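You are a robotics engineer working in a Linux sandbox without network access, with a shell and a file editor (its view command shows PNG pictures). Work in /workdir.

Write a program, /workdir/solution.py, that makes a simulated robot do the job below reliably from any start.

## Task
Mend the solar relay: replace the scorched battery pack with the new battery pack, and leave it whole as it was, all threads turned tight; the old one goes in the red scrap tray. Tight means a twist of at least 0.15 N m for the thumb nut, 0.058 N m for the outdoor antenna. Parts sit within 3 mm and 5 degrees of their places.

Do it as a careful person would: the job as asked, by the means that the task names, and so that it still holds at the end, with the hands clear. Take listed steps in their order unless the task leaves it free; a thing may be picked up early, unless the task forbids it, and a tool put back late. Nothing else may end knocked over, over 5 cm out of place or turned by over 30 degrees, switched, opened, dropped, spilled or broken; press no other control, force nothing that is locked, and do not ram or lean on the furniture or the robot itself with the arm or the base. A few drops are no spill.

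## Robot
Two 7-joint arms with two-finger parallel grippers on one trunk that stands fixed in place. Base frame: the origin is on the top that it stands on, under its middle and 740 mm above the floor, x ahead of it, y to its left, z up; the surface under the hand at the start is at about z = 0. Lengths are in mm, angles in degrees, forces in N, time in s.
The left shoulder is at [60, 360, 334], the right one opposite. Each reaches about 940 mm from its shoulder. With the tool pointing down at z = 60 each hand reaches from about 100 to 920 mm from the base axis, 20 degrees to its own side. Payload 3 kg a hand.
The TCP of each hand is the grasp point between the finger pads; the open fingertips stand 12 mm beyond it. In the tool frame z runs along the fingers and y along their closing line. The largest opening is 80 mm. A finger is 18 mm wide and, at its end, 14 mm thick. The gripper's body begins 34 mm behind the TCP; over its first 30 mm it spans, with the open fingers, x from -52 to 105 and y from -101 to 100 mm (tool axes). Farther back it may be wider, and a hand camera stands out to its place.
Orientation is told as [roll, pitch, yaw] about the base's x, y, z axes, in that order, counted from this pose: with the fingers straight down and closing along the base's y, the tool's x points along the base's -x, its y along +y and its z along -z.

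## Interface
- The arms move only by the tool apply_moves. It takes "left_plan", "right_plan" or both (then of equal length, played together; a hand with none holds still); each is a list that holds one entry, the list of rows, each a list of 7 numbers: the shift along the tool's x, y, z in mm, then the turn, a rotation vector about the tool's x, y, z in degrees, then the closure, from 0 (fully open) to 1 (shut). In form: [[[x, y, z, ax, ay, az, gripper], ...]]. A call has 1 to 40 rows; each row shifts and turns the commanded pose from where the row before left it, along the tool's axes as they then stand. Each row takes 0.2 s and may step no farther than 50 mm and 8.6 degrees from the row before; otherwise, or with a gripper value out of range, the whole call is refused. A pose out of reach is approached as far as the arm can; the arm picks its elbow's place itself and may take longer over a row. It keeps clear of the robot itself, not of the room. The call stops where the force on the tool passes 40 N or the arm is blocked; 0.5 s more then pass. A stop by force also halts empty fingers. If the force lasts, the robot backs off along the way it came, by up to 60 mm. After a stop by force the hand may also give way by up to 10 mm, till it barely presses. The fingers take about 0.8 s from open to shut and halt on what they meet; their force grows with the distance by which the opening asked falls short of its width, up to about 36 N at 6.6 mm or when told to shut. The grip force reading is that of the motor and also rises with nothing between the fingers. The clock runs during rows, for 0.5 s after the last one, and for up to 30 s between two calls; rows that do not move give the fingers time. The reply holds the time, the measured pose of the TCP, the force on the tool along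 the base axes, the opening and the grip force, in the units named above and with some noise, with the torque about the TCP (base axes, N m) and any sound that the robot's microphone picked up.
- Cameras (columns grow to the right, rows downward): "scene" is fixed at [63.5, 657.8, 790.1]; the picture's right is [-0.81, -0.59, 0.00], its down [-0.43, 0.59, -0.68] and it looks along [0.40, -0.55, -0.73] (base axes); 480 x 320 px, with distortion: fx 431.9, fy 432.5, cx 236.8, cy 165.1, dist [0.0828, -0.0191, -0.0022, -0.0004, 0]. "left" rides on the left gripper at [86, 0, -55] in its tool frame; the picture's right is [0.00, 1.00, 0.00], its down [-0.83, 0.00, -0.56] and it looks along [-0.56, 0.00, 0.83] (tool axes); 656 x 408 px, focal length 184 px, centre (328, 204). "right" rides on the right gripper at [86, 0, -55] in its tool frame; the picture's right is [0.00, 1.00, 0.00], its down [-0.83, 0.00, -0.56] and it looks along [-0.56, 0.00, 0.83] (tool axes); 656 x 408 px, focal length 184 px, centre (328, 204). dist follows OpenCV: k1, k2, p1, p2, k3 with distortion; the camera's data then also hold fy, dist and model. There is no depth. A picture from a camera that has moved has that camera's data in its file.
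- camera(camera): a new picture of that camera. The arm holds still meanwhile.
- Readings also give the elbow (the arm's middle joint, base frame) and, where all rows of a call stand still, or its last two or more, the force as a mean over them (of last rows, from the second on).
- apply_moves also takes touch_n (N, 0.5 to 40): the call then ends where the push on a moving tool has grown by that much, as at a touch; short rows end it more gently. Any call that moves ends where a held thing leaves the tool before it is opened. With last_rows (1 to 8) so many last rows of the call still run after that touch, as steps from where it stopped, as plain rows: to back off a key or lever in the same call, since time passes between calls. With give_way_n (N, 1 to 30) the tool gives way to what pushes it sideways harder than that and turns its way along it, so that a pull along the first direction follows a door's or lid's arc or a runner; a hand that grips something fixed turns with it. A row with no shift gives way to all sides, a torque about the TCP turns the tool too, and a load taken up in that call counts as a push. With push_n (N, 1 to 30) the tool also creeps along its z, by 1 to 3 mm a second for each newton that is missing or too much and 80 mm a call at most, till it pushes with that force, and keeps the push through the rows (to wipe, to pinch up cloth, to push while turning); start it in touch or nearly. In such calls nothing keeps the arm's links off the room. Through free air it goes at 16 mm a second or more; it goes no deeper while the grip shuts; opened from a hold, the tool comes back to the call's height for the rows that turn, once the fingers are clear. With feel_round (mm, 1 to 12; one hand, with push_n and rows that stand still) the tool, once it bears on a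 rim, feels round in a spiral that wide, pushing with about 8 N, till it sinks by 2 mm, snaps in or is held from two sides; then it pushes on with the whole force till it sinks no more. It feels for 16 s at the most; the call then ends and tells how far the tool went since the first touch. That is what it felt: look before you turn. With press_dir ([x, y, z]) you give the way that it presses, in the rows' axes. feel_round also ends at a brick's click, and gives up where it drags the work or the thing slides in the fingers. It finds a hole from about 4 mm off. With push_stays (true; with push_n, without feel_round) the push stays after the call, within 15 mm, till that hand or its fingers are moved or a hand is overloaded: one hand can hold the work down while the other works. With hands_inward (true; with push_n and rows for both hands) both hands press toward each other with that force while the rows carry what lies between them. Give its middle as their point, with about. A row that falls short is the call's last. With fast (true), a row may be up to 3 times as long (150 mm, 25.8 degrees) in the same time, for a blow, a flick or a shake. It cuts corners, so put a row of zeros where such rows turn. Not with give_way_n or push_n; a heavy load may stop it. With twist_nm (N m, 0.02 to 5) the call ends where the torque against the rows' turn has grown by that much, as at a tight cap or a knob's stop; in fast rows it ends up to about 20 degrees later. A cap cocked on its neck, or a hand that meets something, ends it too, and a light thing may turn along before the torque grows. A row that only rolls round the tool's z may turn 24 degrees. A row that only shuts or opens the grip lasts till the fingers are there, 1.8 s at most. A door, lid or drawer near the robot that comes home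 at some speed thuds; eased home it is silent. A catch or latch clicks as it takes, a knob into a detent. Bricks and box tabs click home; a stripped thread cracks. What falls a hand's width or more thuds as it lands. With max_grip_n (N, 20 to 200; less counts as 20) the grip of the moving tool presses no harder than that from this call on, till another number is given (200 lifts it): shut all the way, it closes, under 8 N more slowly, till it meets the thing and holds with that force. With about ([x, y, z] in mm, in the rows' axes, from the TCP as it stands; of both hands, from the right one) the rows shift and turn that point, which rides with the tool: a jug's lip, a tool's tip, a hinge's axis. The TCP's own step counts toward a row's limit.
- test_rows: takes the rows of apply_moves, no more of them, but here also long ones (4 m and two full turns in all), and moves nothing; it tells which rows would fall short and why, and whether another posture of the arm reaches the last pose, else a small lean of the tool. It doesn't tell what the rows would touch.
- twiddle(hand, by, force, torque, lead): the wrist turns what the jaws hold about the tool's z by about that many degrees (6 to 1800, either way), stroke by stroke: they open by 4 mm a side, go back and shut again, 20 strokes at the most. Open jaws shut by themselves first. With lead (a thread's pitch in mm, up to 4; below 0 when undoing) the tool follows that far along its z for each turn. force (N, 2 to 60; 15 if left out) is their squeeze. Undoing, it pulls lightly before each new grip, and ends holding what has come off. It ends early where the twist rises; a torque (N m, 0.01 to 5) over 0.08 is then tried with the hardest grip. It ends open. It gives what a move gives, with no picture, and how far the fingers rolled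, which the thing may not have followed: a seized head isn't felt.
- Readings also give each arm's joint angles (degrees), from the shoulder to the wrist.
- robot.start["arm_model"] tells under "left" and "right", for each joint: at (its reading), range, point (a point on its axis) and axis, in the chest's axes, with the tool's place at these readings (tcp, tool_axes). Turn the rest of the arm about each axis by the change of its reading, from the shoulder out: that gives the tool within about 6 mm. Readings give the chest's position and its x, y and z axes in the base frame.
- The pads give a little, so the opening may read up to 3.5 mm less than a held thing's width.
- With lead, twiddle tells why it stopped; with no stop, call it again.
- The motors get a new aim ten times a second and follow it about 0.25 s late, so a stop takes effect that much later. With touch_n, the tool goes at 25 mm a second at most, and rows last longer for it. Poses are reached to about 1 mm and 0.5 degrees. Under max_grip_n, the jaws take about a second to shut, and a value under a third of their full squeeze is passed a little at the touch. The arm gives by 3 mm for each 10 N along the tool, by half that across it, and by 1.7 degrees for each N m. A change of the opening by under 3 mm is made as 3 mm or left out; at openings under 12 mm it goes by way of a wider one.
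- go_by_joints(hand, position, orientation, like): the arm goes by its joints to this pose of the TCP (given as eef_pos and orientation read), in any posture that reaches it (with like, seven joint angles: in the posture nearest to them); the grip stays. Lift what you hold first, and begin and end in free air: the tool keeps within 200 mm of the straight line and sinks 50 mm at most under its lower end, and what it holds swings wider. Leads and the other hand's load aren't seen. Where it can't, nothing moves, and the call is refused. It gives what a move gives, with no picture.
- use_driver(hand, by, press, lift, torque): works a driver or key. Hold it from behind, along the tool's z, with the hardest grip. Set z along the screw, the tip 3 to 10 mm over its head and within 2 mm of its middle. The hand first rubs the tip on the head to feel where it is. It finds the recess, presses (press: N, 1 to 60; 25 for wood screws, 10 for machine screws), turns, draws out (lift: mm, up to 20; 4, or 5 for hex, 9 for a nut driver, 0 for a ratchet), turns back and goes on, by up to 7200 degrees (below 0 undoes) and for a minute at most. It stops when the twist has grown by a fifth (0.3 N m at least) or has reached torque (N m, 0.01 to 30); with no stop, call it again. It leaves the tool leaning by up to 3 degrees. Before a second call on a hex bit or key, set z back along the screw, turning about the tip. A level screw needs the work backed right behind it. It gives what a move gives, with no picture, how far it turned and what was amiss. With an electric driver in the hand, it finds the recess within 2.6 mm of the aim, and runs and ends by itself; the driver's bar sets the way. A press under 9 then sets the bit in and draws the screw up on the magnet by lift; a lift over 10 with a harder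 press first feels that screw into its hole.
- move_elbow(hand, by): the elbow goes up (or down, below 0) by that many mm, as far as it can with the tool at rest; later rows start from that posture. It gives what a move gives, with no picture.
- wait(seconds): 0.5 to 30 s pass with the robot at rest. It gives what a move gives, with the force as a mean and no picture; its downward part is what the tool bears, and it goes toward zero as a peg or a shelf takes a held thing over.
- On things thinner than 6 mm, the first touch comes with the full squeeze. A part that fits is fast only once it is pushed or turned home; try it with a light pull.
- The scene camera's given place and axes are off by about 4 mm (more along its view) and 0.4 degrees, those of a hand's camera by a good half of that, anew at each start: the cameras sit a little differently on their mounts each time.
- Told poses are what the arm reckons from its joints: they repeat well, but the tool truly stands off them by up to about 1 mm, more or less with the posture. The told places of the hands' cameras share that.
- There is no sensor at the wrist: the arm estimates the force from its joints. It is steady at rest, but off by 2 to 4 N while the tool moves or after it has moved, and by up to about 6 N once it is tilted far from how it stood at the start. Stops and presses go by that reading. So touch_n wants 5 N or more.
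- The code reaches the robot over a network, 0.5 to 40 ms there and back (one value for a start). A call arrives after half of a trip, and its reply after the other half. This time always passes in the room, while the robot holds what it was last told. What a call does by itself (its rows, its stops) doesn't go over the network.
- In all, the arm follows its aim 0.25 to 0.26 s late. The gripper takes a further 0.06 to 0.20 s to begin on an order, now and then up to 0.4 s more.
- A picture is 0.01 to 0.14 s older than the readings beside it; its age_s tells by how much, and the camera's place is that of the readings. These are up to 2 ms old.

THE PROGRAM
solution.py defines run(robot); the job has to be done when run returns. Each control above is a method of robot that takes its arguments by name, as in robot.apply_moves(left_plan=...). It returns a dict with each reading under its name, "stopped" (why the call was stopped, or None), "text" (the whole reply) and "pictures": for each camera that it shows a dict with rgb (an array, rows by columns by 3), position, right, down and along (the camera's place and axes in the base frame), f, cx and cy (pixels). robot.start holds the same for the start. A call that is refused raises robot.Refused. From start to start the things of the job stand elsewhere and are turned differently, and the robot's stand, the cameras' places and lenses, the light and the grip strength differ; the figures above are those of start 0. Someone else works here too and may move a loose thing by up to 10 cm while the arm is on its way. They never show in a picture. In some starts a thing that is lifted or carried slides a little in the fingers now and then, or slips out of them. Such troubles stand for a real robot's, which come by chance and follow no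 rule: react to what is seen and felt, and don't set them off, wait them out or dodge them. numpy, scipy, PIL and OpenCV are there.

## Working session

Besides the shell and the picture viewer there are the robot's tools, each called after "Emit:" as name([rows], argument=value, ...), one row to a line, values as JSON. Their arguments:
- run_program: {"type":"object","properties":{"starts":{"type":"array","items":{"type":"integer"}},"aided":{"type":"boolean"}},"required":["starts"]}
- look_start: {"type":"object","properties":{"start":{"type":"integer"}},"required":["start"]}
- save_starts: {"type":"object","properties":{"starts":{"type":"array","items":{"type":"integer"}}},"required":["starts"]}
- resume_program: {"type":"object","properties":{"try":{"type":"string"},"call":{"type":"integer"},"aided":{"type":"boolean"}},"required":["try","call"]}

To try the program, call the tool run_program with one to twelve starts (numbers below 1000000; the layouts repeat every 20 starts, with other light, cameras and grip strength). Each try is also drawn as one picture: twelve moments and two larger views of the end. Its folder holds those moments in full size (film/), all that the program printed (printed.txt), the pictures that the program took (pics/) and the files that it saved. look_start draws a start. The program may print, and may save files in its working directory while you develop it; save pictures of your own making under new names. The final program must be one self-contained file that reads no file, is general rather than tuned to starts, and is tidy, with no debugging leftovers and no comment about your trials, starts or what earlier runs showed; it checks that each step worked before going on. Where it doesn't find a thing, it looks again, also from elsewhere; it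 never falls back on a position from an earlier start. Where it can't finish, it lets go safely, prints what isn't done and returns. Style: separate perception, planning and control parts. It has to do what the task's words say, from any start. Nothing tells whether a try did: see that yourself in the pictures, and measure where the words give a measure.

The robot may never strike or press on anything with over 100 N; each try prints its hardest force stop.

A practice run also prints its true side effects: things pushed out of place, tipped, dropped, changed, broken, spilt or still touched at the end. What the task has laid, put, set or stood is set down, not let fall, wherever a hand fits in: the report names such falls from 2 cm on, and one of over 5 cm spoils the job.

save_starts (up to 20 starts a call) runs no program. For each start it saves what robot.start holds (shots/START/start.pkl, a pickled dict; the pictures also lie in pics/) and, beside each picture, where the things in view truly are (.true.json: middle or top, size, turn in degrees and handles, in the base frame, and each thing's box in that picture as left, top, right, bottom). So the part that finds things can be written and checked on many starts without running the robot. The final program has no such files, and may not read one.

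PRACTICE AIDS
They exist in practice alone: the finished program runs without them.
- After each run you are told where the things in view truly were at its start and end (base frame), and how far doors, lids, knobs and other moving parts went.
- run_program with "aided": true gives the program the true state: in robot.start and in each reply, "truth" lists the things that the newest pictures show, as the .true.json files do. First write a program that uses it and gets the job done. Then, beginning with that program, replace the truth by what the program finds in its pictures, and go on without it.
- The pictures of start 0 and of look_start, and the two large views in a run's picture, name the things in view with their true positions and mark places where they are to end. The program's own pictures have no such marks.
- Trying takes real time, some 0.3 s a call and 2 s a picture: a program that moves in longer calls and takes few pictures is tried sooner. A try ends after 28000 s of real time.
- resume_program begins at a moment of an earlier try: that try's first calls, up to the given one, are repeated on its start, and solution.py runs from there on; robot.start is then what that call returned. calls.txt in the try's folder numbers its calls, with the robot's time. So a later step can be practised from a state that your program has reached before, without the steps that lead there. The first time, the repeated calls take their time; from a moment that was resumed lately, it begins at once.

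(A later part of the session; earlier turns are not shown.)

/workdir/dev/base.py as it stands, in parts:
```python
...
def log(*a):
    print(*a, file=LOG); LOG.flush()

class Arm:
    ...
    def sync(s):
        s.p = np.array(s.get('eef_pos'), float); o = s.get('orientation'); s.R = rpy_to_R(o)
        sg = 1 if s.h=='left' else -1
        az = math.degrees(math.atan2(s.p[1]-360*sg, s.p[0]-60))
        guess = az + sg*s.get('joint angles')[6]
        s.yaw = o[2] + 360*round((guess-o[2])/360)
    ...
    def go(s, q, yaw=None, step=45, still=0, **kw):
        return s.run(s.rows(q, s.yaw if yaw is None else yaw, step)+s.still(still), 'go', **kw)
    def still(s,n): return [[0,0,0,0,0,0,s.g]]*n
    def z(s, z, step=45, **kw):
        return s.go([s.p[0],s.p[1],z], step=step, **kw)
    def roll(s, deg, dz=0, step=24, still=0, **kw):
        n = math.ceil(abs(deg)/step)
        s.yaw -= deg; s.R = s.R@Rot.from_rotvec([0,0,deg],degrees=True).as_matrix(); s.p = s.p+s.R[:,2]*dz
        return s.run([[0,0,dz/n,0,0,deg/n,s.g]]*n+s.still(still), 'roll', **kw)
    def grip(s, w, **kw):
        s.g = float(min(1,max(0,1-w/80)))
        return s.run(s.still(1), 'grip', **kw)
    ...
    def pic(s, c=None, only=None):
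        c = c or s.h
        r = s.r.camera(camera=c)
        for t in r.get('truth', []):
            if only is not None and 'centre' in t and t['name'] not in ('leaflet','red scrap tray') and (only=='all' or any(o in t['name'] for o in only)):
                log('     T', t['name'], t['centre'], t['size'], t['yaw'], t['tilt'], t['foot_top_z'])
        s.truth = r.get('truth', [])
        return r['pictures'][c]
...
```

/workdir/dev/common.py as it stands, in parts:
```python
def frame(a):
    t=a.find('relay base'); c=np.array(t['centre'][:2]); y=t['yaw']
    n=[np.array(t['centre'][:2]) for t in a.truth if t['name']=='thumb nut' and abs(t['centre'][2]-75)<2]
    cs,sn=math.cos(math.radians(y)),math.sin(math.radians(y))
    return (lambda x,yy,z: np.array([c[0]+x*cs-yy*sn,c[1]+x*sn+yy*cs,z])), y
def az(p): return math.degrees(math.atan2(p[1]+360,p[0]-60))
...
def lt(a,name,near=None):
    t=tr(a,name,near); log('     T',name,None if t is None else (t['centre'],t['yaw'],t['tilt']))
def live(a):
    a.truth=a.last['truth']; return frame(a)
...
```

```bash
cd /workdir && cat dev/e7.py dev/e6.py; cat runs/010_start0/log.txt | cut -c1-220 | head -150; ls runs/010_start0/pics | head -80
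```

```text
def frame(a):
    t=a.find('relay base'); c=np.array(t['centre'][:2]); y=t['yaw']
    n=[np.array(t['centre'][:2]) for t in a.truth if t['name']=='thumb nut' and abs(t['centre'][2]-75)<2]
    cs,sn=math.cos(math.radians(y)),math.sin(math.radians(y))
    return (lambda x,yy,z: np.array([c[0]+x*cs-yy*sn,c[1]+x*sn+yy*cs,z])), y
def az(p): return math.degrees(math.atan2(p[1]+360,p[0]-60))
def stroke(a,deg,wopen,pitch,back=True,**kw):
    n=math.ceil(abs(deg)/24); dz=pitch*deg/360; go=1-wopen/80
    rows=[[0,0,0,0,0,0,1]]+[[0,0,dz/n,0,0,deg/n,1]]*n
    a.p=a.p+a.R[:,2]*dz
    if back:
        rows+=[[0,0,0,0,0,0,go]]+[[0,0,0,0,0,-deg/n,go]]*n; a.g=go
    else:
        a.g=1; a.yaw-=deg; a.R=a.R@Rot.from_rotvec([0,0,deg],degrees=True).as_matrix(); rows+=a.still(2)
    a.run(rows,'stroke',**kw)
def unscrew(a,p,w,nfree,name):
    y0=az(p)-100
    a.go([p[0],p[1],p[2]+45],y0); a.grip(w); a.pic(only=[name]); a.z(p[2],step=15,touch_n=8)
    for k in range(nfree): stroke(a,-290,w,1.0,max_grip_n=30)
    a.pic(only=[name])
    a.grip(0)
    for k in range(10):
        a.roll(-58,-0.16,still=2); f0=a.fz(); z=a.p[2]
        a.z(z+2,still=2); f1=a.fz()
        if abs(f1-f0)<2.2: log('free after',nfree*290+58*(k+1)); break
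        a.z(z)
        if k==4: a.grip(w); a.roll(290); a.grip(0)
    a.pic(only=[name]); a.z(a.p[2]+30,step=15); a.pic(only=[name])
def park(a,xy,yaw,z,w,zup,name):
    a.go([*xy,a.p[2]],yaw); a.z(z+8); a.z(z-6,step=2,touch_n=5); a.pic(only=[name]); a.grip(w); a.z(zup)
def run(robot):
    L = Arm(robot,'left'); a = Arm(robot,'right')
    L.go([280,670,380],50)
    a.go([400,0,300],20); a.pic(only='all'); F,y=frame(a)
    unscrew(a,F(-70,26,138),19,3,'antenna')
    park(a,(540,-130),30,71,30,140,'antenna')
    a.go([420,0,160],20); a.pic(only='all'); F,y=frame(a)
    unscrew(a,F(44,0,82),32,6,'nut')
    park(a,(240,-60),60,15,33,130,'nut')
    a.go([400,30,160],20); a.pic(only='all'); F,y=frame(a)
    unscrew(a,F(-44,0,82),32,6,'nut')
    park(a,(200,-60),60,15,33,130,'nut')
    a.go([373,83,150],103); a.pic(only='all'); F,y=frame(a)
    a.go(F(0,0,130),y+270); a.grip(30); a.pic(); a.z(82,step=15,touch_n=8); a.grip(0,max_grip_n=200); a.pic(); a.z(110,step=7,still=2); a.pic(only='all'); a.z(165,step=15,still=2); a.pic(only='all')
def goR(a, q, R):
    q=np.array(q,float); rows=[]; p,R0=a.p,a.R
    rv=Rot.from_matrix(R0.T@R).as_rotvec(degrees=True)
    n=max(1,math.ceil(np.linalg.norm(q-p)/45),math.ceil(np.linalg.norm(rv)/8))
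    dR=Rot.from_rotvec(rv/n,degrees=True).as_matrix()
    for i in range(n):
        rows.append([*map(float,R0.T@(q-p)/n),*map(float,rv/n),a.g]); R0=R0@dR
    a.p,a.R=q,R
    a.run(rows)
def run(robot):
    L = Arm(robot,'left'); R = Arm(robot,'right')
    R.go([400,-300,330],0)
    L.go([430,130,300],0)
    Q=rpy_to_R([0,-56,90])
    cam=np.array([390,-190,355.])
    goR(R, cam-Q@np.array([86,0,-55.]), Q)
    R.pic()
    L.go([390,80,300],0); L.grip(20); R.pic()
    L.go([390,80,300],-90); R.pic()
    L.go([390,80,300],-180); R.pic()
    L.go([400,330,330],-130); L.grip(80); L.pic()
    goR(R,[400,-200,300],rpy_to_R([0,0,90])); R.yaw=90
    R.go([330,-100,260],170); R.pic()
    R.go([330,50,260],200); R.pic()
    R.go([250,-50,200],180); R.pic()
go 2.9 [280.8, 669.6, 379.9] [0.0, 0.1, 50.2] F [0.0, -1.3, -1.1] Tz 0.01 w 80.0 0.0 J7 4.9
go 4.4 [399.3, 0.4, 300.2] [-0.1, 0.2, 20.2] F [-0.6, -0.7, 2.4] Tz -0.09 w 80.0 0.1 J7 24.7
     T relay base [373.0, 83.0, 38.0] [184.0, 100.0, 76.0] -167.0 0 [0.0, 76.0]
     T solar cover [373.0, 83.0, 47.0] [180.0, 96.0, 75.0] -167.0 0 [10.0, 85.0]
     T new battery pack [346.0, 286.0, 10.0] [68.0, 38.0, 20.0] -117.0 0 [0.0, 20.0]
     T thumb nut [416.0, 93.0, 75.0] [25.0, 25.0, 16.0] -167.0 0 [67.0, 83.0]
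     T thumb nut [330.0, 73.0, 75.0] [25.0, 25.0, 16.0] -167.0 0 [67.0, 83.0]
     T outdoor antenna [447.0, 74.0, 115.0] [15.0, 15.0, 96.0] -167.0 0 [67.0, 163.0]
go 6.8 [446.6, 73.4, 182.8] [0.1, 0.0, -51.9] F [-1.2, -0.7, 1.1] Tz 0.01 w 80.0 0.0 J7 104.4
grip 8.1 [446.6, 73.4, 182.8] [0.2, 0.0, -51.9] F [-1.3, -0.47, 1.08] Tz 0.01 w 19.4 0.1 J7 104.3
     T outdoor antenna [447.0, 74.0, 115.0] [15.0, 15.0, 96.0] -167.0 0 [67.0, 163.0]
go 10.4 [447.0, 74.2, 138.6] [0.2, 0.0, -51.9] F [-3.1, -1.3, 2.3] Tz -0.04 w 19.4 0.1 J7 105.6
stroke 17.1 [446.7, 73.2, 139.2] [-0.2, 0.1, -52.0] F [-2.1, 2.0, 1.6] Tz 0.04 w 19.7 0.1 J7 104.6
stroke 23.9 [446.5, 74.2, 141.0] [0.0, 0.0, -52.0] F [-0.8, 0.9, 1.9] Tz 0.02 w 19.7 0.2 J7 105.1
stroke 30.6 [447.1, 73.7, 142.3] [0.0, -0.1, -52.1] F [-1.5, -0.3, -0.8] Tz -0.03 w 19.4 0.1 J7 105.1
     T outdoor antenna [447.0, 73.0, 117.0] [15.0, 15.0, 96.0] -18.0 0 [69.0, 165.0]
grip 31.7 [446.7, 73.4, 142.1] [-0.1, 0.0, -51.6] F [-1.89, -1.3, -0.4] Tz -0.04 w 9.6 30.0 J7 104.6
roll 33.2 [446.7, 72.9, 142.1] [-0.1, 0.1, 6.3] F [-2.66, -2.3, 0.7] Tz -0.02 w 9.6 29.4 J7 50.4
go 34.3 [446.4, 73.2, 142.6] [-0.1, 0.0, 6.3] F [-1.64, 0.44, -5.14] Tz -0.04 w 9.6 29.5 J7 50.5
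go 35.0 [446.9, 73.7, 141.9] [-0.1, 0.2, 6.3] F [-3.9, -0.6, 0.3] Tz -0.02 w 9.6 28.9 J7 50.4
roll 37.3 [447.1, 73.2, 142.0] [0.0, 0.2, 64.1] F [-2.67, 0.38, 1.42] Tz 0.04 w 9.6 28.9 J7 -2.3
go 38.5 [446.1, 74.1, 143.2] [-0.1, 0.1, 64.1] F [-2.43, 0.35, -1.45] Tz 0.05 w 9.6 29.1 J7 -2.1
go 39.2 [446.8, 73.6, 142.6] [0.0, 0.2, 64.1] F [-1.3, -0.1, 1.1] Tz 0.01 w 9.6 29.3 J7 -2.2
roll 40.7 [447.2, 73.2, 142.7] [0.0, 0.3, 122.3] F [1.09, 0.97, 1.54] Tz -0.11 w 9.6 29.5 J7 -55.3
go 41.8 [446.4, 73.7, 143.7] [-0.1, 0.3, 122.3] F [0.5, 0.44, -0.86] Tz -0.05 w 9.6 29.6 J7 -55.2
go 42.5 [446.8, 74.1, 142.9] [0.1, 0.2, 122.2] F [1.6, 0.4, 1.7] Tz -0.06 w 9.6 29.6 J7 -55.3
roll 44.8 [446.7, 73.4, 143.4] [0.2, 0.0, -179.8] F [-2.98, 0.87, 1.54] Tz -0.06 w 9.6 29.2 J7 -107.4
go 45.9 [446.7, 73.4, 145.2] [0.2, -0.1, -179.8] F [-3.69, 0.44, 0.07] Tz -0.08 w 9.6 29.7 J7 -107.6
free after 1102
     T outdoor antenna [447.0, 74.0, 121.0] [15.0, 15.0, 96.0] -145.0 1 [73.0, 169.0]
go 46.9 [446.3, 73.3, 175.3] [0.2, -0.1, -179.8] F [-1.5, -0.1, -0.6] Tz -0.01 w 9.6 29.5 J7 -109.7
     T outdoor antenna [446.0, 74.0, 151.0] [15.0, 15.0, 96.0] -145.0 1 [103.0, 199.0]
go 51.2 [540.0, -130.3, 175.1] [0.0, 0.1, 30.1] F [-2.2, 0.0, 2.0] Tz -0.11 w 9.6 29.3 J7 2.4
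go 52.3 [539.9, -129.8, 80.7] [-0.1, 0.1, 30.2] F [-2.3, -0.6, 0.1] Tz -0.1 w 9.6 29.6 J7 11.0
go 54.1 [539.9, -130.5, 72.6] [-0.1, 0.2, 30.2] F [-1.4, -0.8, 3.0] Tz -0.08 w 9.6 29.2 J7 11.5 stopped in row 6 (right hand): the force on the tool changed by as much as was asked; the commanded pose now lies on the row
     T outdoor antenna [540.0, -130.0, 48.0] [15.0, 15.0, 96.0] 66.0 1 [0.0, 96.0]
grip 55.0 [539.3, -129.9, 72.7] [-0.1, 0.2, 30.2] F [-1.11, -0.52, 2.02] Tz -0.07 w 29.6 0.1 J7 11.7
go 56.1 [539.2, -130.1, 140.0] [0.0, -0.3, 30.2] F [-2.2, 0.8, 0.5] Tz -0.06 w 29.6 0.0 J7 5.8
go 57.6 [420.0, 0.9, 160.2] [0.2, -0.1, 19.7] F [-0.4, 1.0, 1.3] Tz -0.04 w 29.6 0.1 J7 33.2
     T relay base [373.0, 83.0, 38.0] [184.0, 100.0, 76.0] -166.0 0 [0.0, 76.0]
     T solar cover [373.0, 83.0, 47.0] [180.0, 96.0, 75.0] -166.0 0 [10.0, 85.0]
     T new battery pack [346.0, 286.0, 10.0] [68.0, 38.0, 20.0] -117.0 0 [0.0, 20.0]
     T thumb nut [416.0, 93.0, 75.0] [25.0, 25.0, 16.0] -166.0 0 [67.0, 83.0]
     T thumb nut [330.0, 72.0, 75.0] [25.0, 25.0, 16.0] -166.0 0 [67.0, 83.0]
     T outdoor antenna [539.0, -130.0, 48.0] [15.0, 15.0, 96.0] 65.0 0 [0.0, 96.0]
go 59.7 [330.6, 73.4, 127.3] [0.0, 0.1, -42.6] F [-0.6, 0.2, 1.1] Tz -0.01 w 29.6 0.0 J7 110.2
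grip 60.9 [330.8, 73.6, 127.7] [0.1, 0.0, -42.1] F [-0.38, 0.9, 1.66] Tz -0.03 w 32.5 0.0 J7 109.7
     T thumb nut [416.0, 93.0, 75.0] [25.0, 25.0, 16.0] -166.0 0 [67.0, 83.0]
     T thumb nut [330.0, 72.0, 75.0] [25.0, 25.0, 16.0] -166.0 0 [67.0, 83.0]
go 63.3 [330.5, 73.3, 82.5] [0.1, 0.0, -42.1] F [-2.8, 0.4, 3.6] Tz 0.07 w 32.5 0.0 J7 113.9
stroke 69.8 [330.9, 73.1, 83.5] [0.2, 0.2, -42.7] F [-2.4, -1.5, 1.7] Tz 0.05 w 32.5 0.0 J7 112.4
stroke 76.7 [331.2, 73.7, 84.9] [0.0, 0.2, -42.6] F [-2.0, -0.7, 3.8] Tz -0.04 w 31.9 0.1 J7 112.0
stroke 83.4 [330.8, 73.5, 86.5] [0.3, 0.1, -42.8] F [0.1, -0.4, 2.0] Tz -0.04 w 32.2 0.0 J7 111.7
stroke 90.1 [330.6, 73.0, 88.1] [0.4, 0.0, -42.5] F [-0.3, -0.9, 0.3] Tz -0.04 w 31.9 0.1 J7 111.8
stroke 96.9 [331.1, 73.6, 89.2] [0.1, 0.2, -42.5] F [-1.5, 0.3, 1.8] Tz -0.07 w 32.5 0.1 J7 111.1
stroke 103.6 [331.0, 73.6, 90.7] [0.3, 0.3, -42.7] F [-0.3, -0.1, 2.2] Tz -0.12 w 31.9 0.1 J7 110.8
     T thumb nut [416.0, 95.0, 75.0] [25.0, 25.0, 16.0] -166.0 0 [67.0, 83.0]
     T thumb nut [330.0, 73.0, 80.0] [25.0, 25.0, 16.0] 113.0 0 [72.0, 88.0]
grip 104.7 [330.6, 73.3, 90.6] [0.2, 0.2, -42.5] F [-0.75, -0.65, 1.86] Tz -0.18 w 24.1 28.0 J7 110.6
roll 106.2 [330.4, 73.4, 90.7] [0.2, 0.1, 16.1] F [-4.97, -2.39, 2.73] Tz 0.11 w 24.1 28.1 J7 58.8
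go 107.4 [330.6, 73.6, 91.1] [0.1, 0.1, 15.7] F [-4.76, -1.1, -2.59] Tz 0.1 w 24.1 27.2 J7 59.1
go 108.1 [330.4, 73.7, 90.7] [0.1, -0.1, 15.6] F [-4.6, -0.9, 2.0] Tz 0.07 w 24.1 27.9 J7 59.5
roll 109.6 [330.1, 73.5, 90.8] [0.1, -0.1, 74.2] F [-3.2, -3.57, 2.72] Tz 0.06 w 24.1 27.6 J7 7.9
go 110.7 [330.5, 73.8, 91.4] [0.2, -0.1, 73.8] F [-2.28, -0.76, -2.55] Tz 0.05 w 24.1 27.5 J7 8.0
go 111.5 [330.5, 73.1, 90.8] [0.1, -0.2, 73.8] F [-4.3, -0.6, 2.1] Tz 0.06 w 24.1 27.5 J7 8.2
roll 113.0 [330.4, 73.2, 90.9] [0.0, -0.2, 131.7] F [-2.6, -0.14, 0.57] Tz -0.06 w 24.1 27.7 J7 -43.5
go 114.1 [330.5, 73.0, 91.1] [0.0, -0.2, 131.7] F [-1.32, 0.67, -5.21] Tz -0.08 w 24.1 27.9 J7 -43.5
go 114.8 [330.4, 73.5, 90.9] [0.1, -0.2, 131.7] F [-4.3, -1.3, -1.0] Tz -0.09 w 24.1 28.3 J7 -43.4
roll 116.3 [330.2, 73.5, 91.0] [-0.1, 0.0, -169.8] F [-4.58, -1.47, -1.82] Tz 0.0 w 24.1 27.4 J7 -95.5
go 117.4 [330.8, 73.3, 92.0] [-0.1, 0.0, -170.1] F [-3.04, -0.34, -4.18] Tz 0.06 w 24.1 28.0 J7 -95.4
go 118.2 [330.2, 73.3, 91.3] [0.0, 0.1, -170.2] F [-4.3, -0.3, -1.9] Tz 0.02 w 24.1 27.3 J7 -95.1
roll 119.7 [330.7, 73.3, 91.4] [0.0, 0.0, -112.3] F [-2.41, -0.55, -2.0] Tz 0.01 w 24.1 27.8 J7 -148.8
go 120.8 [330.6, 73.1, 92.1] [-0.3, 0.0, -112.4] F [-0.83, 1.55, -6.21] Tz -0.04 w 24.1 27.7 J7 -149.0
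go 121.5 [330.1, 73.2, 90.9] [0.0, 0.2, -112.4] F [-3.6, 0.1, -1.8] Tz -0.04 w 24.1 27.1 J7 -148.6
grip 123.4 [330.1, 73.2, 90.9] [0.0, 0.1, -112.4] F [-1.56, 1.36, 0.53] Tz 0.0 w 32.2 0.1 J7 -148.5
roll 126.5 [331.0, 74.0, 91.9] [0.2, 0.1, -42.5] F [-0.2, 1.0, 0.6] Tz 0.0 w 32.2 0.1 J7 111.2
grip 127.6 [330.6, 73.5, 91.7] [0.1, 0.1, -42.3] F [-1.91, 0.35, 0.24] Tz -0.02 w 24.4 27.8 J7 110.9
roll 129.1 [330.3, 73.4, 91.8] [0.2, 0.2, 15.8] F [-2.64, -2.55, 2.7] Tz -0.01 w 24.4 27.6 J7 59.2
go 130.2 [330.6, 73.9, 92.3] [0.2, 0.3, 15.5] F [-2.77, -0.6, -2.71] Tz -0.03 w 24.4 28.0 J7 59.3
go 131.0 [330.2, 73.8, 91.9] [0.1, 0.1, 15.4] F [-3.8, 0.0, 1.3] Tz -0.02 w 24.4 28.1 J7 59.7
roll 133.2 [331.1, 73.2, 92.5] [0.3, 0.0, 73.7] F [-3.3, 0.38, -0.26] Tz 0.02 w 24.4 28.1 J7 7.2
go 134.3 [331.3, 73.1, 93.3] [0.4, -0.1, 73.6] F [-1.65, 0.88, -3.54] Tz -0.04 w 24.4 27.9 J7 7.0
go 135.1 [330.9, 73.1, 92.8] [0.2, -0.1, 73.6] F [-2.9, 0.8, -2.0] Tz -0.03 w 24.4 27.8 J7 7.3
roll 137.3 [330.5, 73.6, 92.9] [0.0, -0.2, 131.5] F [-1.21, 0.5, 0.16] Tz 0.02 w 24.4 27.1 J7 -43.0
go 138.5 [330.9, 72.8, 94.8] [0.0, -0.2, 131.5] F [-1.35, 0.76, 0.05] Tz 0.03 w 24.4 27.6 J7 -43.3
free after 2204
     T thumb nut [415.0, 96.0, 75.0] [25.0, 25.0, 16.0] -165.0 0 [67.0, 83.0]
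     T thumb nut [331.0, 73.0, 84.0] [25.0, 25.0, 16.0] -141.0 0 [76.0, 92.0]
go 139.4 [331.2, 72.9, 125.1] [0.0, -0.2, 131.5] F [-1.0, 1.1, 0.3] Tz -0.03 w 24.4 27.4 J7 -46.8
     T thumb nut [415.0, 96.0, 75.0] [25.0, 25.0, 16.0] -165.0 0 [67.0, 83.0]
     T thumb nut [331.0, 73.0, 114.0] [25.0, 25.0, 16.0] -141.0 0 [106.0, 122.0]
go 142.1 [239.8, -58.7, 125.0] [0.0, -0.3, 59.8] F [-0.7, -0.1, 0.3] Tz 0.02 w 24.4 28.5 J7 -23.8
go 144.0 [240.5, -58.3, 26.9] [0.2, -0.1, 59.8] F [-1.0, 1.3, 3.0] Tz 0.08 w 24.4 27.8 J7 45.8
go 145.8 [240.4, -58.2, 19.5] [0.1, -0.1, 59.8] F [-1.4, -0.5, 1.5] Tz 0.02 w 24.4 27.5 J7 48.7 stopped in row 6 (right hand): the force on the tool changed by as much as was asked; the commanded pose now lies on the row
     T thumb nut [415.0, 96.0, 75.0] [25.0, 25.0, 16.0] -165.0 0 [67.0, 83.0]
     T thumb nut [240.0, -58.0, 8.0] [25.0, 25.0, 16.0] 148.0 0 [0.0, 16.0]
grip 146.7 [240.4, -58.1, 19.5] [0.1, -0.1, 59.8] F [-1.34, -0.52, 1.72] Tz 0.01 w 33.3 0.0 J7 48.7
go 148.6 [239.3, -58.0, 129.7] [0.0, -0.2, 59.6] F [-0.8, 0.2, 0.2] Tz 0.07 w 33.3 0.1 J7 -20.6
go 150.2 [400.2, 29.2, 159.7] [0.0, 0.1, 19.8] F [-2.1, -1.4, 0.9] Tz -0.06 w 33.3 0.1 J7 45.5
     T relay base [373.0, 85.0, 38.0] [184.0, 100.0, 76.0] -166.0 0 [0.0, 76.0]
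     T solar cover [373.0, 85.0, 47.0] [180.0, 96.0, 75.0] -166.0 0 [10.0, 85.0]
     T new battery pack [346.0, 286.0, 10.0] [68.0, 38.0, 20.0] -117.0 0 [0.0, 20.0]
     T thumb nut [415.0, 96.0, 75.0] [25.0, 25.0, 16.0] -165.0 0 [67.0, 83.0]
     T thumb nut [240.0, -58.0, 8.0] [25.0, 25.0, 16.0] 148.0 0 [0.0, 16.0]
     T outdoor antenna [539.0, -130.0, 48.0] [15.0, 15.0, 96.0] 65.0 0 [0.0, 96.0]
go 152.6 [416.2, 95.2, 126.6] [0.2, -0.1, -48.4] F [-1.1, -0.6, 1.4] Tz 0.01 w 33.3 0.1 J7 116.0
grip 153.4 [416.0, 95.1, 126.4] [0.2, -0.1, -48.3] F [-1.55, -0.97, 1.65] Tz 0.02 w 33.3 0.1 J7 115.9
     T thumb nut [415.0, 96.0, 75.0] [25.0, 25.0, 16.0] -165.0 0 [67.0, 83.0]
     T thumb nut [240.0, -58.0, 8.0] [25.0, 25.0, 16.0] 148.0 0 [0.0, 16.0]
go 155.7 [415.6, 95.6, 81.7] [0.2, -0.1, -48.3] F [-2.0, 0.0, 1.3] Tz 0.04 w 33.3 0.0 J7 113.0
stroke 162.4 [415.5, 95.8, 83.3] [0.2, 0.2, -48.4] F [-0.6, 0.7, 0.7] Tz 0.03 w 31.6 0.1 J7 111.9
stroke 169.1 [415.2, 95.2, 84.3] [0.1, 0.2, -48.7] F [-2.4, 2.8, -1.1] Tz 0.01 w 31.9 0.2 J7 112.1
stroke 175.8 [415.8, 94.7, 86.5] [0.2, 0.2, -48.5] F [-2.4, -2.5, 1.8] Tz -0.02 w 32.5 0.0 J7 111.0
stroke 182.6 [415.4, 95.9, 87.6] [0.2, 0.2, -48.5] F [-1.0, -1.1, 0.9] Tz 0.11 w 31.9 0.1 J7 111.0
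stroke 189.3 [416.0, 95.5, 88.6] [0.0, 0.2, -48.7] F [-3.6, -0.4, 1.0] Tz 0.06 w 31.9 0.0 J7 111.3
stroke 196.0 [416.0, 95.4, 89.5] [0.4, -0.1, -48.2] F [-3.1, 0.3, 0.8] Tz 0.01 w 32.2 0.0 J7 111.5
     T thumb nut [416.0, 95.0, 80.0] [25.0, 25.0, 16.0] 116.0 0 [72.0, 88.0]
     T thumb nut [240.0, -58.0, 8.0] [25.0, 25.0, 16.0] 148.0 0 [0.0, 16.0]
grip 197.1 [415.6, 95.0, 89.4] [0.0, -0.1, -48.2] F [-3.11, 0.31, 0.69] Tz 0.02 w 23.8 27.8 J7 111.3
roll 198.7 [415.1, 94.8, 89.6] [-0.1, 0.0, 10.1] F [-1.18, -0.74, -1.63] Tz 0.0 w 23.8 27.6 J7 58.9
go 199.8 [415.2, 94.8, 90.2] [-0.1, -0.2, 9.8] F [-1.32, 0.25, -5.52] Tz -0.05 w 23.8 28.0 J7 59.3
go 200.5 [415.7, 95.3, 89.4] [-0.1, 0.0, 9.8] F [-1.1, 0.2, -1.5] Tz -0.04 w 23.8 27.9 J7 59.1
roll 202.8 [415.8, 95.0, 89.6] [-0.1, 0.0, 68.0] F [-2.11, -0.11, 0.54] Tz 0.04 w 23.8 28.2 J7 6.9
go 203.9 [415.6, 95.1, 90.7] [-0.2, 0.0, 68.0] F [-1.78, -0.26, -3.34] Tz -0.05 w 23.8 27.9 J7 7.0
go 204.8 [415.8, 95.6, 89.9] [-0.1, 0.1, 68.0] F [-0.3, -0.5, -0.1] Tz -0.03 w 23.8 27.6 J7 6.8
roll 206.3 [415.5, 95.6, 89.9] [0.0, -0.1, 126.0] F [-0.18, 2.88, -0.89] Tz 0.07 w 23.8 28.1 J7 -45.1
go 207.4 [415.2, 95.3, 91.3] [-0.3, 0.0, 126.0] F [-2.59, 1.49, -5.27] Tz 0.03 w 23.8 28.0 J7 -44.8
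go 208.1 [415.8, 95.8, 90.4] [0.0, -0.1, 125.9] F [0.1, 1.6, -2.4] Tz 0.07 w 23.8 27.5 J7 -45.1
roll 209.6 [415.9, 95.5, 90.4] [0.1, 0.1, -176.1] F [-0.28, 1.75, -4.08] Tz -0.01 w 23.8 27.7 J7 -97.7
go 210.7 [415.8, 95.1, 91.4] [0.1, 0.2, -176.2] F [-2.96, 1.1, -7.64] Tz -0.01 w 23.8 28.4 J7 -97.5
go 211.4 [416.0, 95.7, 90.9] [0.1, 0.1, -176.2] F [-0.6, 0.8, -4.6] Tz -0.01 w 23.8 28.3 J7 -97.6
roll 213.0 [415.7, 95.8, 90.5] [0.2, 0.0, -117.9] F [0.12, 2.45, -3.1] Tz 0.0 w 23.8 28.1 J7 -152.3
go 214.1 [415.4, 95.4, 91.7] [0.5, 0.1, -117.9] F [-1.81, 1.6, -6.39] Tz -0.04 w 23.8 28.6 J7 -152.0
go 214.8 [416.1, 95.8, 90.9] [0.2, 0.0, -118.0] F [0.2, 1.6, -2.6] Tz -0.01 w 23.8 28.1 J7 -152.2
grip 216.9 [416.4, 95.7, 90.1] [0.1, 0.0, -118.0] F [-0.93, 1.0, 0.21] Tz -0.01 w 31.9 0.0 J7 -152.3
roll 220.2 [415.9, 95.3, 91.1] [-0.1, 0.2, -48.3] F [-2.1, -1.3, 0.7] Tz -0.17 w 31.9 0.1 J7 110.5
grip 221.3 [416.2, 95.6, 91.5] [0.1, -0.1, -48.4] F [-0.63, -0.61, 0.83] Tz -0.2 w 24.1 27.8 J7 110.9
roll 222.8 [415.9, 94.6, 91.4] [0.1, -0.1, 9.9] F [-1.01, -2.87, 1.85] Tz -0.01 w 24.1 27.9 J7 58.4
go 223.9 [415.4, 95.3, 91.7] [0.1, -0.2, 9.8] F [0.32, -1.09, -2.94] Tz 0.02 w 24.1 28.4 J7 58.6
go 224.7 [415.6, 95.5, 91.4] [0.2, -0.1, 9.7] F [-2.1, -0.8, 1.4] Tz 0.05 w 24.1 27.4 J7 58.6
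roll 226.2 [415.8, 95.5, 91.8] [0.0, 0.0, 67.8] F [-1.79, 0.21, 2.47] Tz 0.03 w 24.1 28.0 J7 7.2
go 227.3 [415.7, 95.4, 91.9] [0.0, 0.0, 67.8] F [-1.86, 0.94, -2.97] Tz 0.0 w 24.1 27.4 J7 7.2
go 228.0 [415.8, 95.4, 91.8] [0.0, 0.0, 67.8] F [-2.5, 0.1, 2.1] Tz 0.01 w 24.1 27.9 J7 7.2
roll 229.5 [416.3, 95.4, 92.3] [-0.3, 0.1, 126.0] F [0.72, -0.62, 1.53] Tz -0.07 w 24.1 27.7 J7 -44.5
go 230.7 [415.6, 95.3, 93.6] [-0.1, 0.1, 125.7] F [-2.63, -0.7, 1.75] Tz -0.02 w 24.1 28.3 J7 -44.4
free after 2204
     T thumb nut [415.0, 96.0, 83.0] [25.0, 25.0, 16.0] -138.0 0 [75.0, 91.0]
     T thumb nut [240.0, -58.0, 8.0] [25.0, 25.0, 16.0] 148.0 0 [0.0, 16.0]
go 231.6 [415.8, 94.9, 124.1] [-0.1, 0.1, 125.6] F [-1.0, -0.3, 1.3] Tz 0.13 w 24.1 27.2 J7 -46.5
     T thumb nut [415.0, 96.0, 113.0] [25.0, 25.0, 16.0] -139.0 0 [105.0, 121.0]
000_left.json
000_left.png
000_right.json
000_right.png
000_scene.json
000_scene.png
003_right.json
003_right.png
007_right.json
007_right.png
015_right.json
015_right.png
030_right.json
030_right.png
032_right.json
032_right.png
037_right.json
037_right.png
042_right.json
042_right.png
045_right.json
045_right.png
060_right.json
060_right.png
093_right.json
093_right.png
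095_right.json
095_right.png
100_right.json
100_right.png
104_right.json
104_right.png
107_right.json
107_right.png
119_right.json
119_right.png
149_right.json
149_right.png
151_right.json
151_right.png
156_right.json
156_right.png
160_right.json
160_right.png
163_right.json
163_right.png
167_right.json
167_right.png
169_right.json
169_right.png
171_right.json
171_right.png
```

View /workdir/start0/pics/000_scene.png

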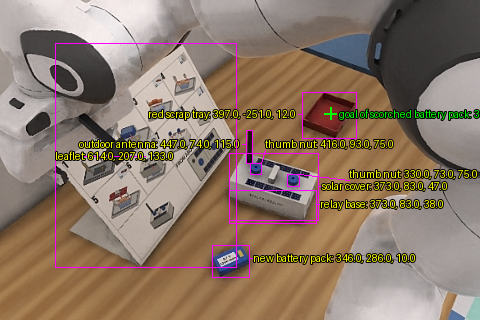

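```bash
cd /workdir && cat > dev/e13.py <<'EOF'
def run(robot):
    L = Arm(robot,'left'); a = Arm(robot,'right')
    L.go([280,670,380],50)
    a.go([400,0,300],20,still=2); a.pic(); F,y=frame(a)
    a.run([[0,0,0.14,0,0,0.14,0]]*38+a.still(2),'round'); a.run([[0,0,-0.16,0,0,-0.16,0]]*38+a.still(2),'round');a.run([[0,0,0.04,0,0,0.04,0]]*38+a.still(2),'round'); a.sync()
    for loc,w,name in (((44,0,82),32,'nut'),((-70,26,138),19,'antenna')):
        F,y=live(a); p=F(*loc); y0=az(p)+100
        a.go([p[0],p[1],190],y0); a.grip(w); a.pic(); a.z(p[2],step=15,touch_n=8); a.grip(0,max_grip_n=200)
        a.run(a.still(3),'still')
        for k in range(10):
            a.roll(-6,still=2); lt(a,name,p); lt(a,'relay base')
        for k in range(30):
            a.roll(4,still=2); lt(a,name,p); lt(a,'relay base')
        a.grip(w); a.z(200)
EOF
cat dev/base.py dev/common.py dev/e13.py > solution.py
```

```text
(no output)
```

Emit:
run_program(starts=[0], aided=true)

```text
start 0: the program ran to its end; ended at 145 s after 102 calls; force stops 0; side effects: none; picture: runs/016_start0/film.png
truly, at the start (base frame, mm): relay base middle [373.0, 83.0, 38.0], turned -167.0 degrees; solar cover middle [373.0, 83.0, 47.0], turned -167.0 degrees; new battery pack middle [346.0, 286.0, 10.0], turned -117.0 degrees; thumb nut middle [416.0, 93.0, 75.0], turned -167.0 degrees; thumb nut middle [330.0, 73.0, 75.0], turned -167.0 degrees; outdoor antenna middle [447.0, 74.0, 115.0], turned -167.0 degrees; red scrap tray top [397.0, -251.0, 4.0], turned -86.0 degrees; leaflet middle [614.0, 207.0, 133.0], turned -82.0 degrees; red scrap tray middle [397.0, -251.0, 12.0], turned -86.0 degrees
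truly, at the end (base frame, mm): relay base middle [375.0, 84.0, 38.0], turned -170.0 degrees; solar cover middle [375.0, 84.0, 47.0], turned -170.0 degrees; new battery pack middle [346.0, 286.0, 10.0], turned -117.0 degrees; thumb nut middle [418.0, 91.0, 75.0], turned -170.0 degrees; thumb nut middle [331.0, 77.0, 75.0], turned 159.0 degrees; outdoor antenna middle [448.0, 70.0, 115.0], turned 172.0 degrees; leaflet middle [614.0, 207.0, 133.0], turned -82.0 degrees; red scrap tray middle [397.0, -251.0, 12.0], turned -86.0 degrees
```

```bash
cd /workdir && python3 - <<'EOF'
import re
L=open('runs/016_start0/log.txt').read().split('\n')
out=''
for l in L:
    if l.startswith('     T'):
        m=re.search(r'T (\w+).*\], (-?[\d.]+), (\d+)',l)
        out+=' | '+(m.group(1)+' '+m.group(2) if m else l)
    else: out+='\n'+re.sub(r'J7 \S+','',l)[:170]
print(out)
EOF
```

```text
go 2.9 [280.8, 669.6, 379.9] [0.0, 0.1, 50.2] F [0.0, -1.3, -1.1] Tz 0.01 w 80.0 0.0 
go 4.8 [399.2, 0.2, 300.4] [0.0, 0.2, 20.1] F [-0.86, 0.17, 2.03] Tz -0.07 w 80.0 0.0 
round 13.3 [399.4, -0.1, 296.9] [0.1, 0.2, 15.0] F [-1.29, -0.56, 1.67] Tz 0.01 w 80.0 0.1 
round 21.9 [399.4, 0.0, 303.5] [0.1, 0.3, 20.6] F [-2.93, 1.07, 0.1] Tz -0.14 w 80.0 0.1 
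round 30.4 [399.5, 0.2, 304.4] [0.1, 0.3, 19.6] F [-1.7, 0.85, -0.04] Tz -0.12 w 80.0 0.1 
go 34.5 [331.5, 73.7, 188.7] [0.0, 0.2, 157.9] F [-1.8, 0.6, 1.8] Tz -0.03 w 80.0 0.2 
grip 36.2 [331.4, 73.8, 188.8] [0.0, 0.2, 157.8] F [-1.81, 0.54, 1.79] Tz -0.01 w 31.6 0.0 
go 41.1 [332.0, 73.6, 79.7] [0.0, 0.3, 157.8] F [-2.1, 0.5, 3.6] Tz 0.06 w 31.6 0.0 
grip 42.0 [331.8, 73.0, 80.7] [0.1, 0.3, 157.8] F [-2.93, -0.44, 3.88] Tz 0.08 w 24.4 35.9 
still 43.1 [331.8, 73.0, 80.7] [0.1, 0.3, 157.8] F [-3.37, -1.09, 3.94] Tz 0.09 w 24.4 36.0 
roll 44.2 [331.8, 73.1, 80.7] [0.1, 0.2, 163.4] F [-6.4, -0.09, 2.64] Tz 0.07 w 24.4 35.9  | nut -161.0 | relay -167.0
roll 45.3 [331.8, 73.3, 80.8] [0.1, 0.2, 169.5] F [-4.49, -1.52, 1.35] Tz -0.05 w 24.4 36.2  | nut -155.0 | relay -167.0
roll 46.5 [331.9, 73.4, 80.8] [0.1, 0.2, 175.8] F [-1.57, 1.78, 0.39] Tz 0.0 w 24.4 36.2  | nut -149.0 | relay -167.0
roll 47.6 [331.9, 73.5, 80.8] [0.1, 0.2, -178.4] F [-3.39, 0.73, 0.94] Tz -0.03 w 24.4 36.2  | nut -143.0 | relay -167.0
roll 48.7 [331.6, 73.6, 81.0] [0.1, 0.2, -172.2] F [-1.98, -1.08, 1.4] Tz 0.04 w 24.4 35.3  | nut -137.0 | relay -167.0
roll 49.8 [331.6, 73.7, 81.0] [0.1, 0.2, -166.3] F [-0.45, -1.69, 2.23] Tz -0.01 w 24.4 35.4  | nut -131.0 | relay -167.0
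roll 50.9 [331.6, 73.6, 81.0] [0.1, 0.2, -160.2] F [-1.58, 0.63, 3.01] Tz -0.04 w 24.4 35.6  | nut -125.0 | relay -167.0
roll 52.0 [331.5, 73.6, 81.0] [0.0, 0.2, -154.4] F [-2.22, 0.54, 2.0] Tz 0.07 w 24.4 36.0  | nut -119.0 | relay -167.0
roll 53.2 [331.4, 73.5, 81.0] [0.1, 0.3, -148.1] F [-2.12, -0.21, 2.4] Tz 0.06 w 24.4 35.8  | nut -113.0 | relay -167.0
roll 54.3 [331.3, 73.5, 81.0] [0.1, 0.3, -142.4] F [-3.33, 2.01, -0.06] Tz -0.01 w 24.4 35.4  | nut -107.0 | relay -167.0
roll 55.4 [331.4, 73.4, 81.0] [0.2, 0.2, -146.5] F [-4.63, -0.55, 1.65] Tz -0.13 w 24.4 36.2  | nut -111.0 | relay -167.0
roll 56.5 [331.5, 73.3, 81.0] [0.3, 0.2, -150.2] F [-1.6, 0.82, 0.63] Tz -0.1 w 24.4 36.0  | nut -115.0 | relay -167.0
roll 57.6 [331.5, 73.3, 81.0] [0.3, 0.2, -154.3] F [-1.26, 1.31, -0.37] Tz -0.04 w 24.4 36.1  | nut -119.0 | relay -167.0
roll 58.8 [331.6, 73.2, 81.0] [0.4, 0.2, -158.1] F [-3.42, -1.45, 0.59] Tz -0.03 w 24.4 36.6  | nut -123.0 | relay -167.0
roll 59.9 [331.6, 73.1, 81.0] [0.2, 0.0, -162.0] F [-3.65, -3.52, 1.47] Tz 0.01 w 24.4 35.9  | nut -126.0 | relay -167.0
roll 61.0 [331.8, 73.3, 80.7] [0.3, 0.3, -166.5] F [-4.45, -3.15, 0.81] Tz 0.03 w 24.4 35.5  | nut -131.0 | relay -167.0
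roll 62.1 [331.8, 73.4, 80.7] [0.3, 0.3, -170.2] F [-3.3, -3.32, 0.79] Tz 0.0 w 24.4 35.9  | nut -134.0 | relay -167.0
roll 63.2 [331.8, 73.3, 80.7] [0.1, 0.1, -174.2] F [-3.78, -2.51, 3.37] Tz -0.03 w 24.4 35.9  | nut -138.0 | relay -167.0
roll 64.3 [331.8, 73.2, 80.7] [0.1, 0.1, -178.3] F [-4.48, -1.83, 2.54] Tz 0.04 w 24.4 35.6  | nut -142.0 | relay -167.0
roll 65.5 [331.8, 73.1, 80.7] [0.1, 0.2, 177.5] F [-4.19, -1.99, 3.34] Tz 0.04 w 24.4 36.0  | nut -146.0 | relay -167.0
roll 66.6 [331.9, 73.0, 80.6] [0.2, 0.2, 173.6] F [-5.85, -1.63, 3.38] Tz 0.14 w 24.4 36.3  | nut -150.0 | relay -167.0
roll 67.7 [331.9, 73.0, 80.7] [0.2, 0.5, 169.7] F [-4.57, -1.44, 1.49] Tz -0.02 w 24.4 35.6  | nut -154.0 | relay -167.0
roll 68.8 [331.9, 72.9, 80.6] [0.3, 0.2, 165.6] F [-4.6, -1.89, 0.92] Tz -0.04 w 24.1 35.9  | nut -158.0 | relay -167.0
roll 69.9 [331.6, 73.5, 80.6] [0.1, 0.3, 161.9] F [-4.05, -3.37, 1.28] Tz -0.01 w 24.1 35.7  | nut -161.0 | relay -167.0
roll 71.0 [331.6, 73.4, 80.6] [0.1, 0.3, 157.9] F [-4.55, -4.0, 0.98] Tz 0.1 w 24.1 36.6  | nut -165.0 | relay -167.0
roll 72.2 [331.6, 73.4, 80.6] [0.0, 0.2, 153.8] F [-5.62, -4.03, 1.02] Tz 0.08 w 24.1 35.9  | nut -169.0 | relay -167.0
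roll 73.3 [331.9, 73.1, 80.6] [0.1, 0.2, 149.6] F [-4.99, -4.23, 1.4] Tz 0.11 w 24.1 35.5  | nut -171.0 | relay -167.0
roll 74.4 [332.2, 73.0, 80.6] [0.0, 0.2, 145.7] F [-1.81, -4.03, 1.34] Tz 0.06 w 23.8 35.7  | nut -172.0 | relay -167.0
roll 75.5 [331.9, 73.1, 80.6] [0.0, 0.2, 141.7] F [-3.28, -1.66, 1.03] Tz 0.01 w 23.8 36.1  | nut -175.0 | relay -167.0
roll 76.6 [331.9, 73.1, 80.6] [0.0, 0.2, 138.0] F [-4.91, -2.65, 2.13] Tz 0.03 w 23.8 35.5  | nut -178.0 | relay -167.0
roll 77.8 [331.9, 73.3, 80.6] [0.0, 0.2, 133.7] F [-4.09, -1.32, -0.06] Tz 0.17 w 23.8 36.2  | nut 179.0 | relay -168.0
roll 78.9 [331.8, 73.6, 80.6] [-0.1, 0.2, 129.9] F [-3.92, -0.97, -0.58] Tz 0.23 w 23.8 36.2  | nut 176.0 | relay -168.0
roll 80.0 [331.7, 73.5, 80.6] [0.0, 0.2, 126.2] F [-2.06, 0.2, 0.12] Tz 0.28 w 23.8 36.4  | nut 172.0 | relay -168.0
roll 81.1 [331.7, 73.8, 80.7] [-0.2, 0.2, 122.1] F [-0.44, -0.34, 0.34] Tz 0.2 w 23.8 36.3  | nut 169.0 | relay -168.0
roll 82.2 [331.5, 73.6, 80.6] [0.0, 0.3, 118.4] F [-1.96, -0.63, 0.35] Tz 0.32 w 23.8 35.8  | nut 166.0 | relay -168.0
roll 83.3 [331.3, 73.7, 80.6] [-0.2, 0.1, 114.2] F [-3.46, -0.7, 2.08] Tz 0.12 w 23.8 35.8  | nut 163.0 | relay -169.0
roll 84.5 [331.6, 73.3, 80.6] [-0.1, 0.1, 110.4] F [-3.01, 1.16, 1.4] Tz 0.33 w 24.1 36.1  | nut 160.0 | relay -170.0
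roll 85.6 [331.7, 73.5, 80.5] [-0.1, 0.1, 106.2] F [-3.62, 0.48, -0.48] Tz 0.19 w 24.1 35.9  | nut 160.0 | relay -170.0
roll 86.7 [331.4, 73.3, 80.5] [-0.2, -0.1, 102.0] F [-1.81, -0.75, 0.22] Tz 0.17 w 24.4 36.4  | nut 159.0 | relay -170.0
roll 87.8 [331.2, 73.7, 80.4] [0.0, 0.0, 98.2] F [-4.0, 0.38, -0.48] Tz 0.18 w 24.4 35.6  | nut 159.0 | relay -171.0
grip 89.2 [332.5, 73.6, 80.3] [0.0, 0.0, 97.7] F [-1.86, 1.75, -0.68] Tz 0.03 w 32.5 0.0 
go 90.3 [331.3, 73.3, 198.2] [0.0, -0.1, 97.6] F [-3.1, -1.2, 0.4] Tz 0.11 w 32.5 0.0 
go 92.3 [448.9, 69.7, 188.7] [0.1, 0.2, 148.0] F [-1.3, 0.8, -0.8] Tz 0.05 w 32.5 0.0 
grip 93.2 [449.0, 69.6, 189.6] [0.1, 0.2, 147.4] F [-1.65, 1.06, -1.55] Tz 0.0 w 19.4 0.1 
go 95.8 [449.2, 70.2, 137.1] [0.1, 0.2, 147.4] F [-1.4, 0.5, 0.8] Tz 0.03 w 19.4 0.0 
grip 96.9 [449.3, 69.8, 137.1] [0.1, 0.2, 147.4] F [-1.57, -0.67, 0.76] Tz 0.03 w 9.6 36.2 
still 98.0 [449.3, 69.8, 137.1] [0.1, 0.2, 147.4] F [-1.47, -1.77, 0.55] Tz 0.02 w 9.6 35.9 
roll 99.2 [449.3, 69.9, 137.1] [-0.1, 0.2, 153.7] F [-1.98, -0.28, 1.72] Tz 0.03 w 9.6 35.8  | antenna -164.0 | relay -170.0
roll 100.3 [449.4, 70.0, 137.1] [-0.1, 0.2, 159.4] F [-3.12, 0.25, 2.26] Tz -0.06 w 9.6 35.6  | antenna -158.0 | relay -170.0
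roll 101.4 [449.3, 69.9, 137.1] [-0.1, 0.3, 165.6] F [0.29, 0.88, 3.32] Tz -0.01 w 9.6 35.7  | antenna -152.0 | relay -170.0
roll 102.5 [449.4, 70.0, 137.1] [-0.1, 0.3, 171.6] F [-1.1, 0.1, 2.03] Tz 0.03 w 9.6 35.9  | antenna -146.0 | relay -170.0
roll 103.6 [449.4, 70.2, 137.1] [-0.1, 0.3, 177.7] F [-1.53, -0.11, 1.69] Tz 0.05 w 9.6 36.0  | antenna -140.0 | relay -170.0
roll 104.7 [449.4, 69.7, 137.1] [-0.1, 0.3, -176.5] F [-0.94, -2.79, 0.78] Tz 0.01 w 9.6 35.6  | antenna -134.0 | relay -171.0
roll 105.9 [449.3, 69.8, 137.1] [-0.1, 0.3, -170.2] F [-1.65, 0.03, 0.71] Tz 0.08 w 9.6 36.2  | antenna -128.0 | relay -171.0
roll 107.0 [449.3, 70.0, 137.2] [-0.1, 0.3, -164.4] F [-2.21, 0.2, 1.41] Tz -0.05 w 9.6 35.9  | antenna -122.0 | relay -171.0
roll 108.1 [449.2, 70.1, 137.2] [-0.1, 0.3, -158.6] F [-1.82, 0.01, 0.99] Tz -0.07 w 9.6 36.2  | antenna -116.0 | relay -171.0
roll 109.2 [449.1, 70.3, 137.2] [-0.1, 0.3, -152.4] F [-2.6, 0.21, 1.89] Tz -0.02 w 9.6 35.8  | antenna -110.0 | relay -171.0
roll 110.3 [449.2, 70.2, 137.2] [-0.1, 0.4, -156.1] F [-2.24, 1.07, 0.12] Tz -0.01 w 9.6 35.7  | antenna -113.0 | relay -171.0
roll 111.4 [449.2, 70.1, 137.2] [-0.1, 0.4, -160.3] F [-2.99, 0.32, 0.75] Tz -0.03 w 9.6 35.8  | antenna -118.0 | relay -171.0
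roll 112.6 [449.2, 70.0, 137.2] [-0.1, 0.4, -164.2] F [-1.25, 1.32, 0.45] Tz -0.04 w 9.6 36.0  | antenna -121.0 | relay -171.0
roll 113.7 [449.3, 69.9, 137.1] [-0.1, 0.4, -168.2] F [-0.84, 0.61, 0.51] Tz -0.02 w 9.6 36.4  | antenna -125.0 | relay -171.0
roll 114.8 [449.3, 69.8, 137.1] [-0.1, 0.4, -172.2] F [-0.99, -0.14, 2.26] Tz 0.01 w 9.6 36.4  | antenna -129.0 | relay -171.0
roll 115.9 [449.3, 69.7, 137.1] [-0.1, 0.4, -176.3] F [-2.19, 0.11, 3.37] Tz 0.0 w 9.6 36.0  | antenna -133.0 | relay -171.0
roll 117.0 [449.3, 69.7, 137.2] [0.0, 0.4, 179.5] F [-0.67, -2.38, 2.16] Tz -0.02 w 9.6 36.1  | antenna -138.0 | relay -171.0
roll 118.2 [449.3, 69.6, 137.2] [0.0, 0.4, 175.4] F [-1.21, -1.97, 1.98] Tz -0.06 w 9.6 36.1  | antenna -142.0 | relay -171.0
roll 119.3 [449.3, 69.5, 137.2] [0.0, 0.4, 171.7] F [-1.29, -1.76, 1.44] Tz 0.03 w 9.6 36.0  | antenna -145.0 | relay -171.0
roll 120.4 [449.2, 69.6, 137.3] [0.1, 0.5, 167.4] F [-0.39, -0.67, 1.8] Tz 0.03 w 9.6 35.9  | antenna -150.0 | relay -171.0
roll 121.5 [449.2, 69.5, 137.3] [0.1, 0.5, 163.6] F [-0.2, -1.42, 2.1] Tz 0.08 w 9.6 35.8  | antenna -154.0 | relay -171.0
roll 122.6 [449.2, 69.3, 137.2] [0.0, 0.4, 159.7] F [-0.32, -1.83, 1.84] Tz 0.05 w 9.6 36.0  | antenna -157.0 | relay -170.0
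roll 123.7 [449.1, 69.4, 137.2] [0.0, 0.4, 155.6] F [-0.7, -2.68, 1.6] Tz -0.06 w 9.6 36.0  | antenna -161.0 | relay -170.0
roll 124.8 [449.1, 69.4, 137.3] [0.0, 0.5, 151.7] F [-1.77, -2.23, 0.5] Tz -0.04 w 9.6 35.8  | antenna -165.0 | relay -170.0
roll 126.0 [449.0, 69.1, 137.2] [-0.1, 0.4, 147.6] F [-1.0, -1.82, 0.96] Tz -0.02 w 9.6 35.8  | antenna -169.0 | relay -170.0
roll 127.1 [448.9, 69.2, 137.2] [0.0, 0.4, 143.5] F [0.0, -1.61, 1.29] Tz -0.01 w 9.6 35.6  | antenna -173.0 | relay -170.0
roll 128.2 [448.8, 69.7, 137.5] [0.1, 0.4, 139.7] F [-2.12, -4.18, 2.07] Tz 0.12 w 9.3 35.9  | antenna -176.0 | relay -170.0
roll 129.3 [448.8, 69.3, 137.3] [-0.1, 0.5, 136.0] F [-2.59, -4.04, 1.58] Tz 0.04 w 9.3 35.9  | antenna -179.0 | relay -170.0
roll 130.4 [448.8, 69.3, 137.3] [0.0, 0.3, 131.9] F [-1.78, -4.25, 1.57] Tz 0.06 w 9.3 36.2  | antenna 178.0 | relay -170.0
roll 131.6 [448.5, 69.5, 137.4] [-0.1, 0.2, 127.9] F [-2.22, -3.95, 0.94] Tz 0.15 w 9.6 35.6  | antenna 176.0 | relay -170.0
roll 132.7 [448.5, 69.5, 137.4] [0.1, 0.3, 123.8] F [-4.25, -4.06, 0.55] Tz 0.15 w 9.3 36.2  | antenna 174.0 | relay -170.0
roll 133.8 [448.4, 69.6, 137.3] [-0.1, 0.4, 119.8] F [-2.69, -4.29, 1.26] Tz 0.14 w 9.6 36.3  | antenna 174.0 | relay -170.0
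roll 134.9 [448.2, 69.7, 137.3] [-0.1, 0.4, 115.6] F [-2.64, -3.09, 2.33] Tz 0.05 w 9.6 35.8  | antenna 174.0 | relay -170.0
roll 136.0 [448.2, 69.6, 137.1] [-0.3, 0.3, 111.8] F [-3.92, -3.43, 2.52] Tz 0.0 w 9.6 36.1  | antenna 173.0 | relay -170.0
roll 137.1 [448.1, 69.9, 137.1] [-0.1, 0.3, 107.8] F [-3.96, -2.45, 2.36] Tz 0.02 w 9.6 36.2  | antenna 173.0 | relay -170.0
roll 138.3 [447.9, 70.1, 136.9] [-0.2, 0.3, 103.7] F [-2.76, -3.05, 2.56] Tz 0.01 w 9.3 35.6  | antenna 173.0 | relay -170.0
roll 139.4 [448.1, 69.8, 136.8] [-0.1, 0.3, 100.0] F [-4.03, -2.71, 1.91] Tz 0.01 w 9.6 35.8  | antenna 173.0 | relay -170.0
roll 140.5 [448.0, 70.0, 136.8] [-0.2, 0.3, 96.1] F [-2.14, 0.33, 1.34] Tz 0.0 w 9.6 35.6  | antenna 173.0 | relay -170.0
roll 141.6 [448.0, 70.2, 136.8] [-0.1, 0.3, 91.9] F [-1.17, -0.65, 1.3] Tz 0.03 w 9.3 35.7  | antenna 173.0 | relay -170.0
roll 142.7 [448.2, 69.7, 136.8] [-0.2, 0.2, 88.0] F [-4.01, -2.55, 1.68] Tz 0.12 w 9.6 35.6  | antenna 172.0 | relay -170.0
grip 143.7 [449.2, 70.4, 137.0] [-0.2, 0.2, 87.5] F [-2.77, -1.61, 0.71] Tz -0.02 w 19.4 0.1 
go 144.6 [448.2, 69.9, 199.5] [-0.2, 0.2, 87.5] F [-2.1, 0.6, 1.3] Tz -0.03 w 19.4 0.1 
```

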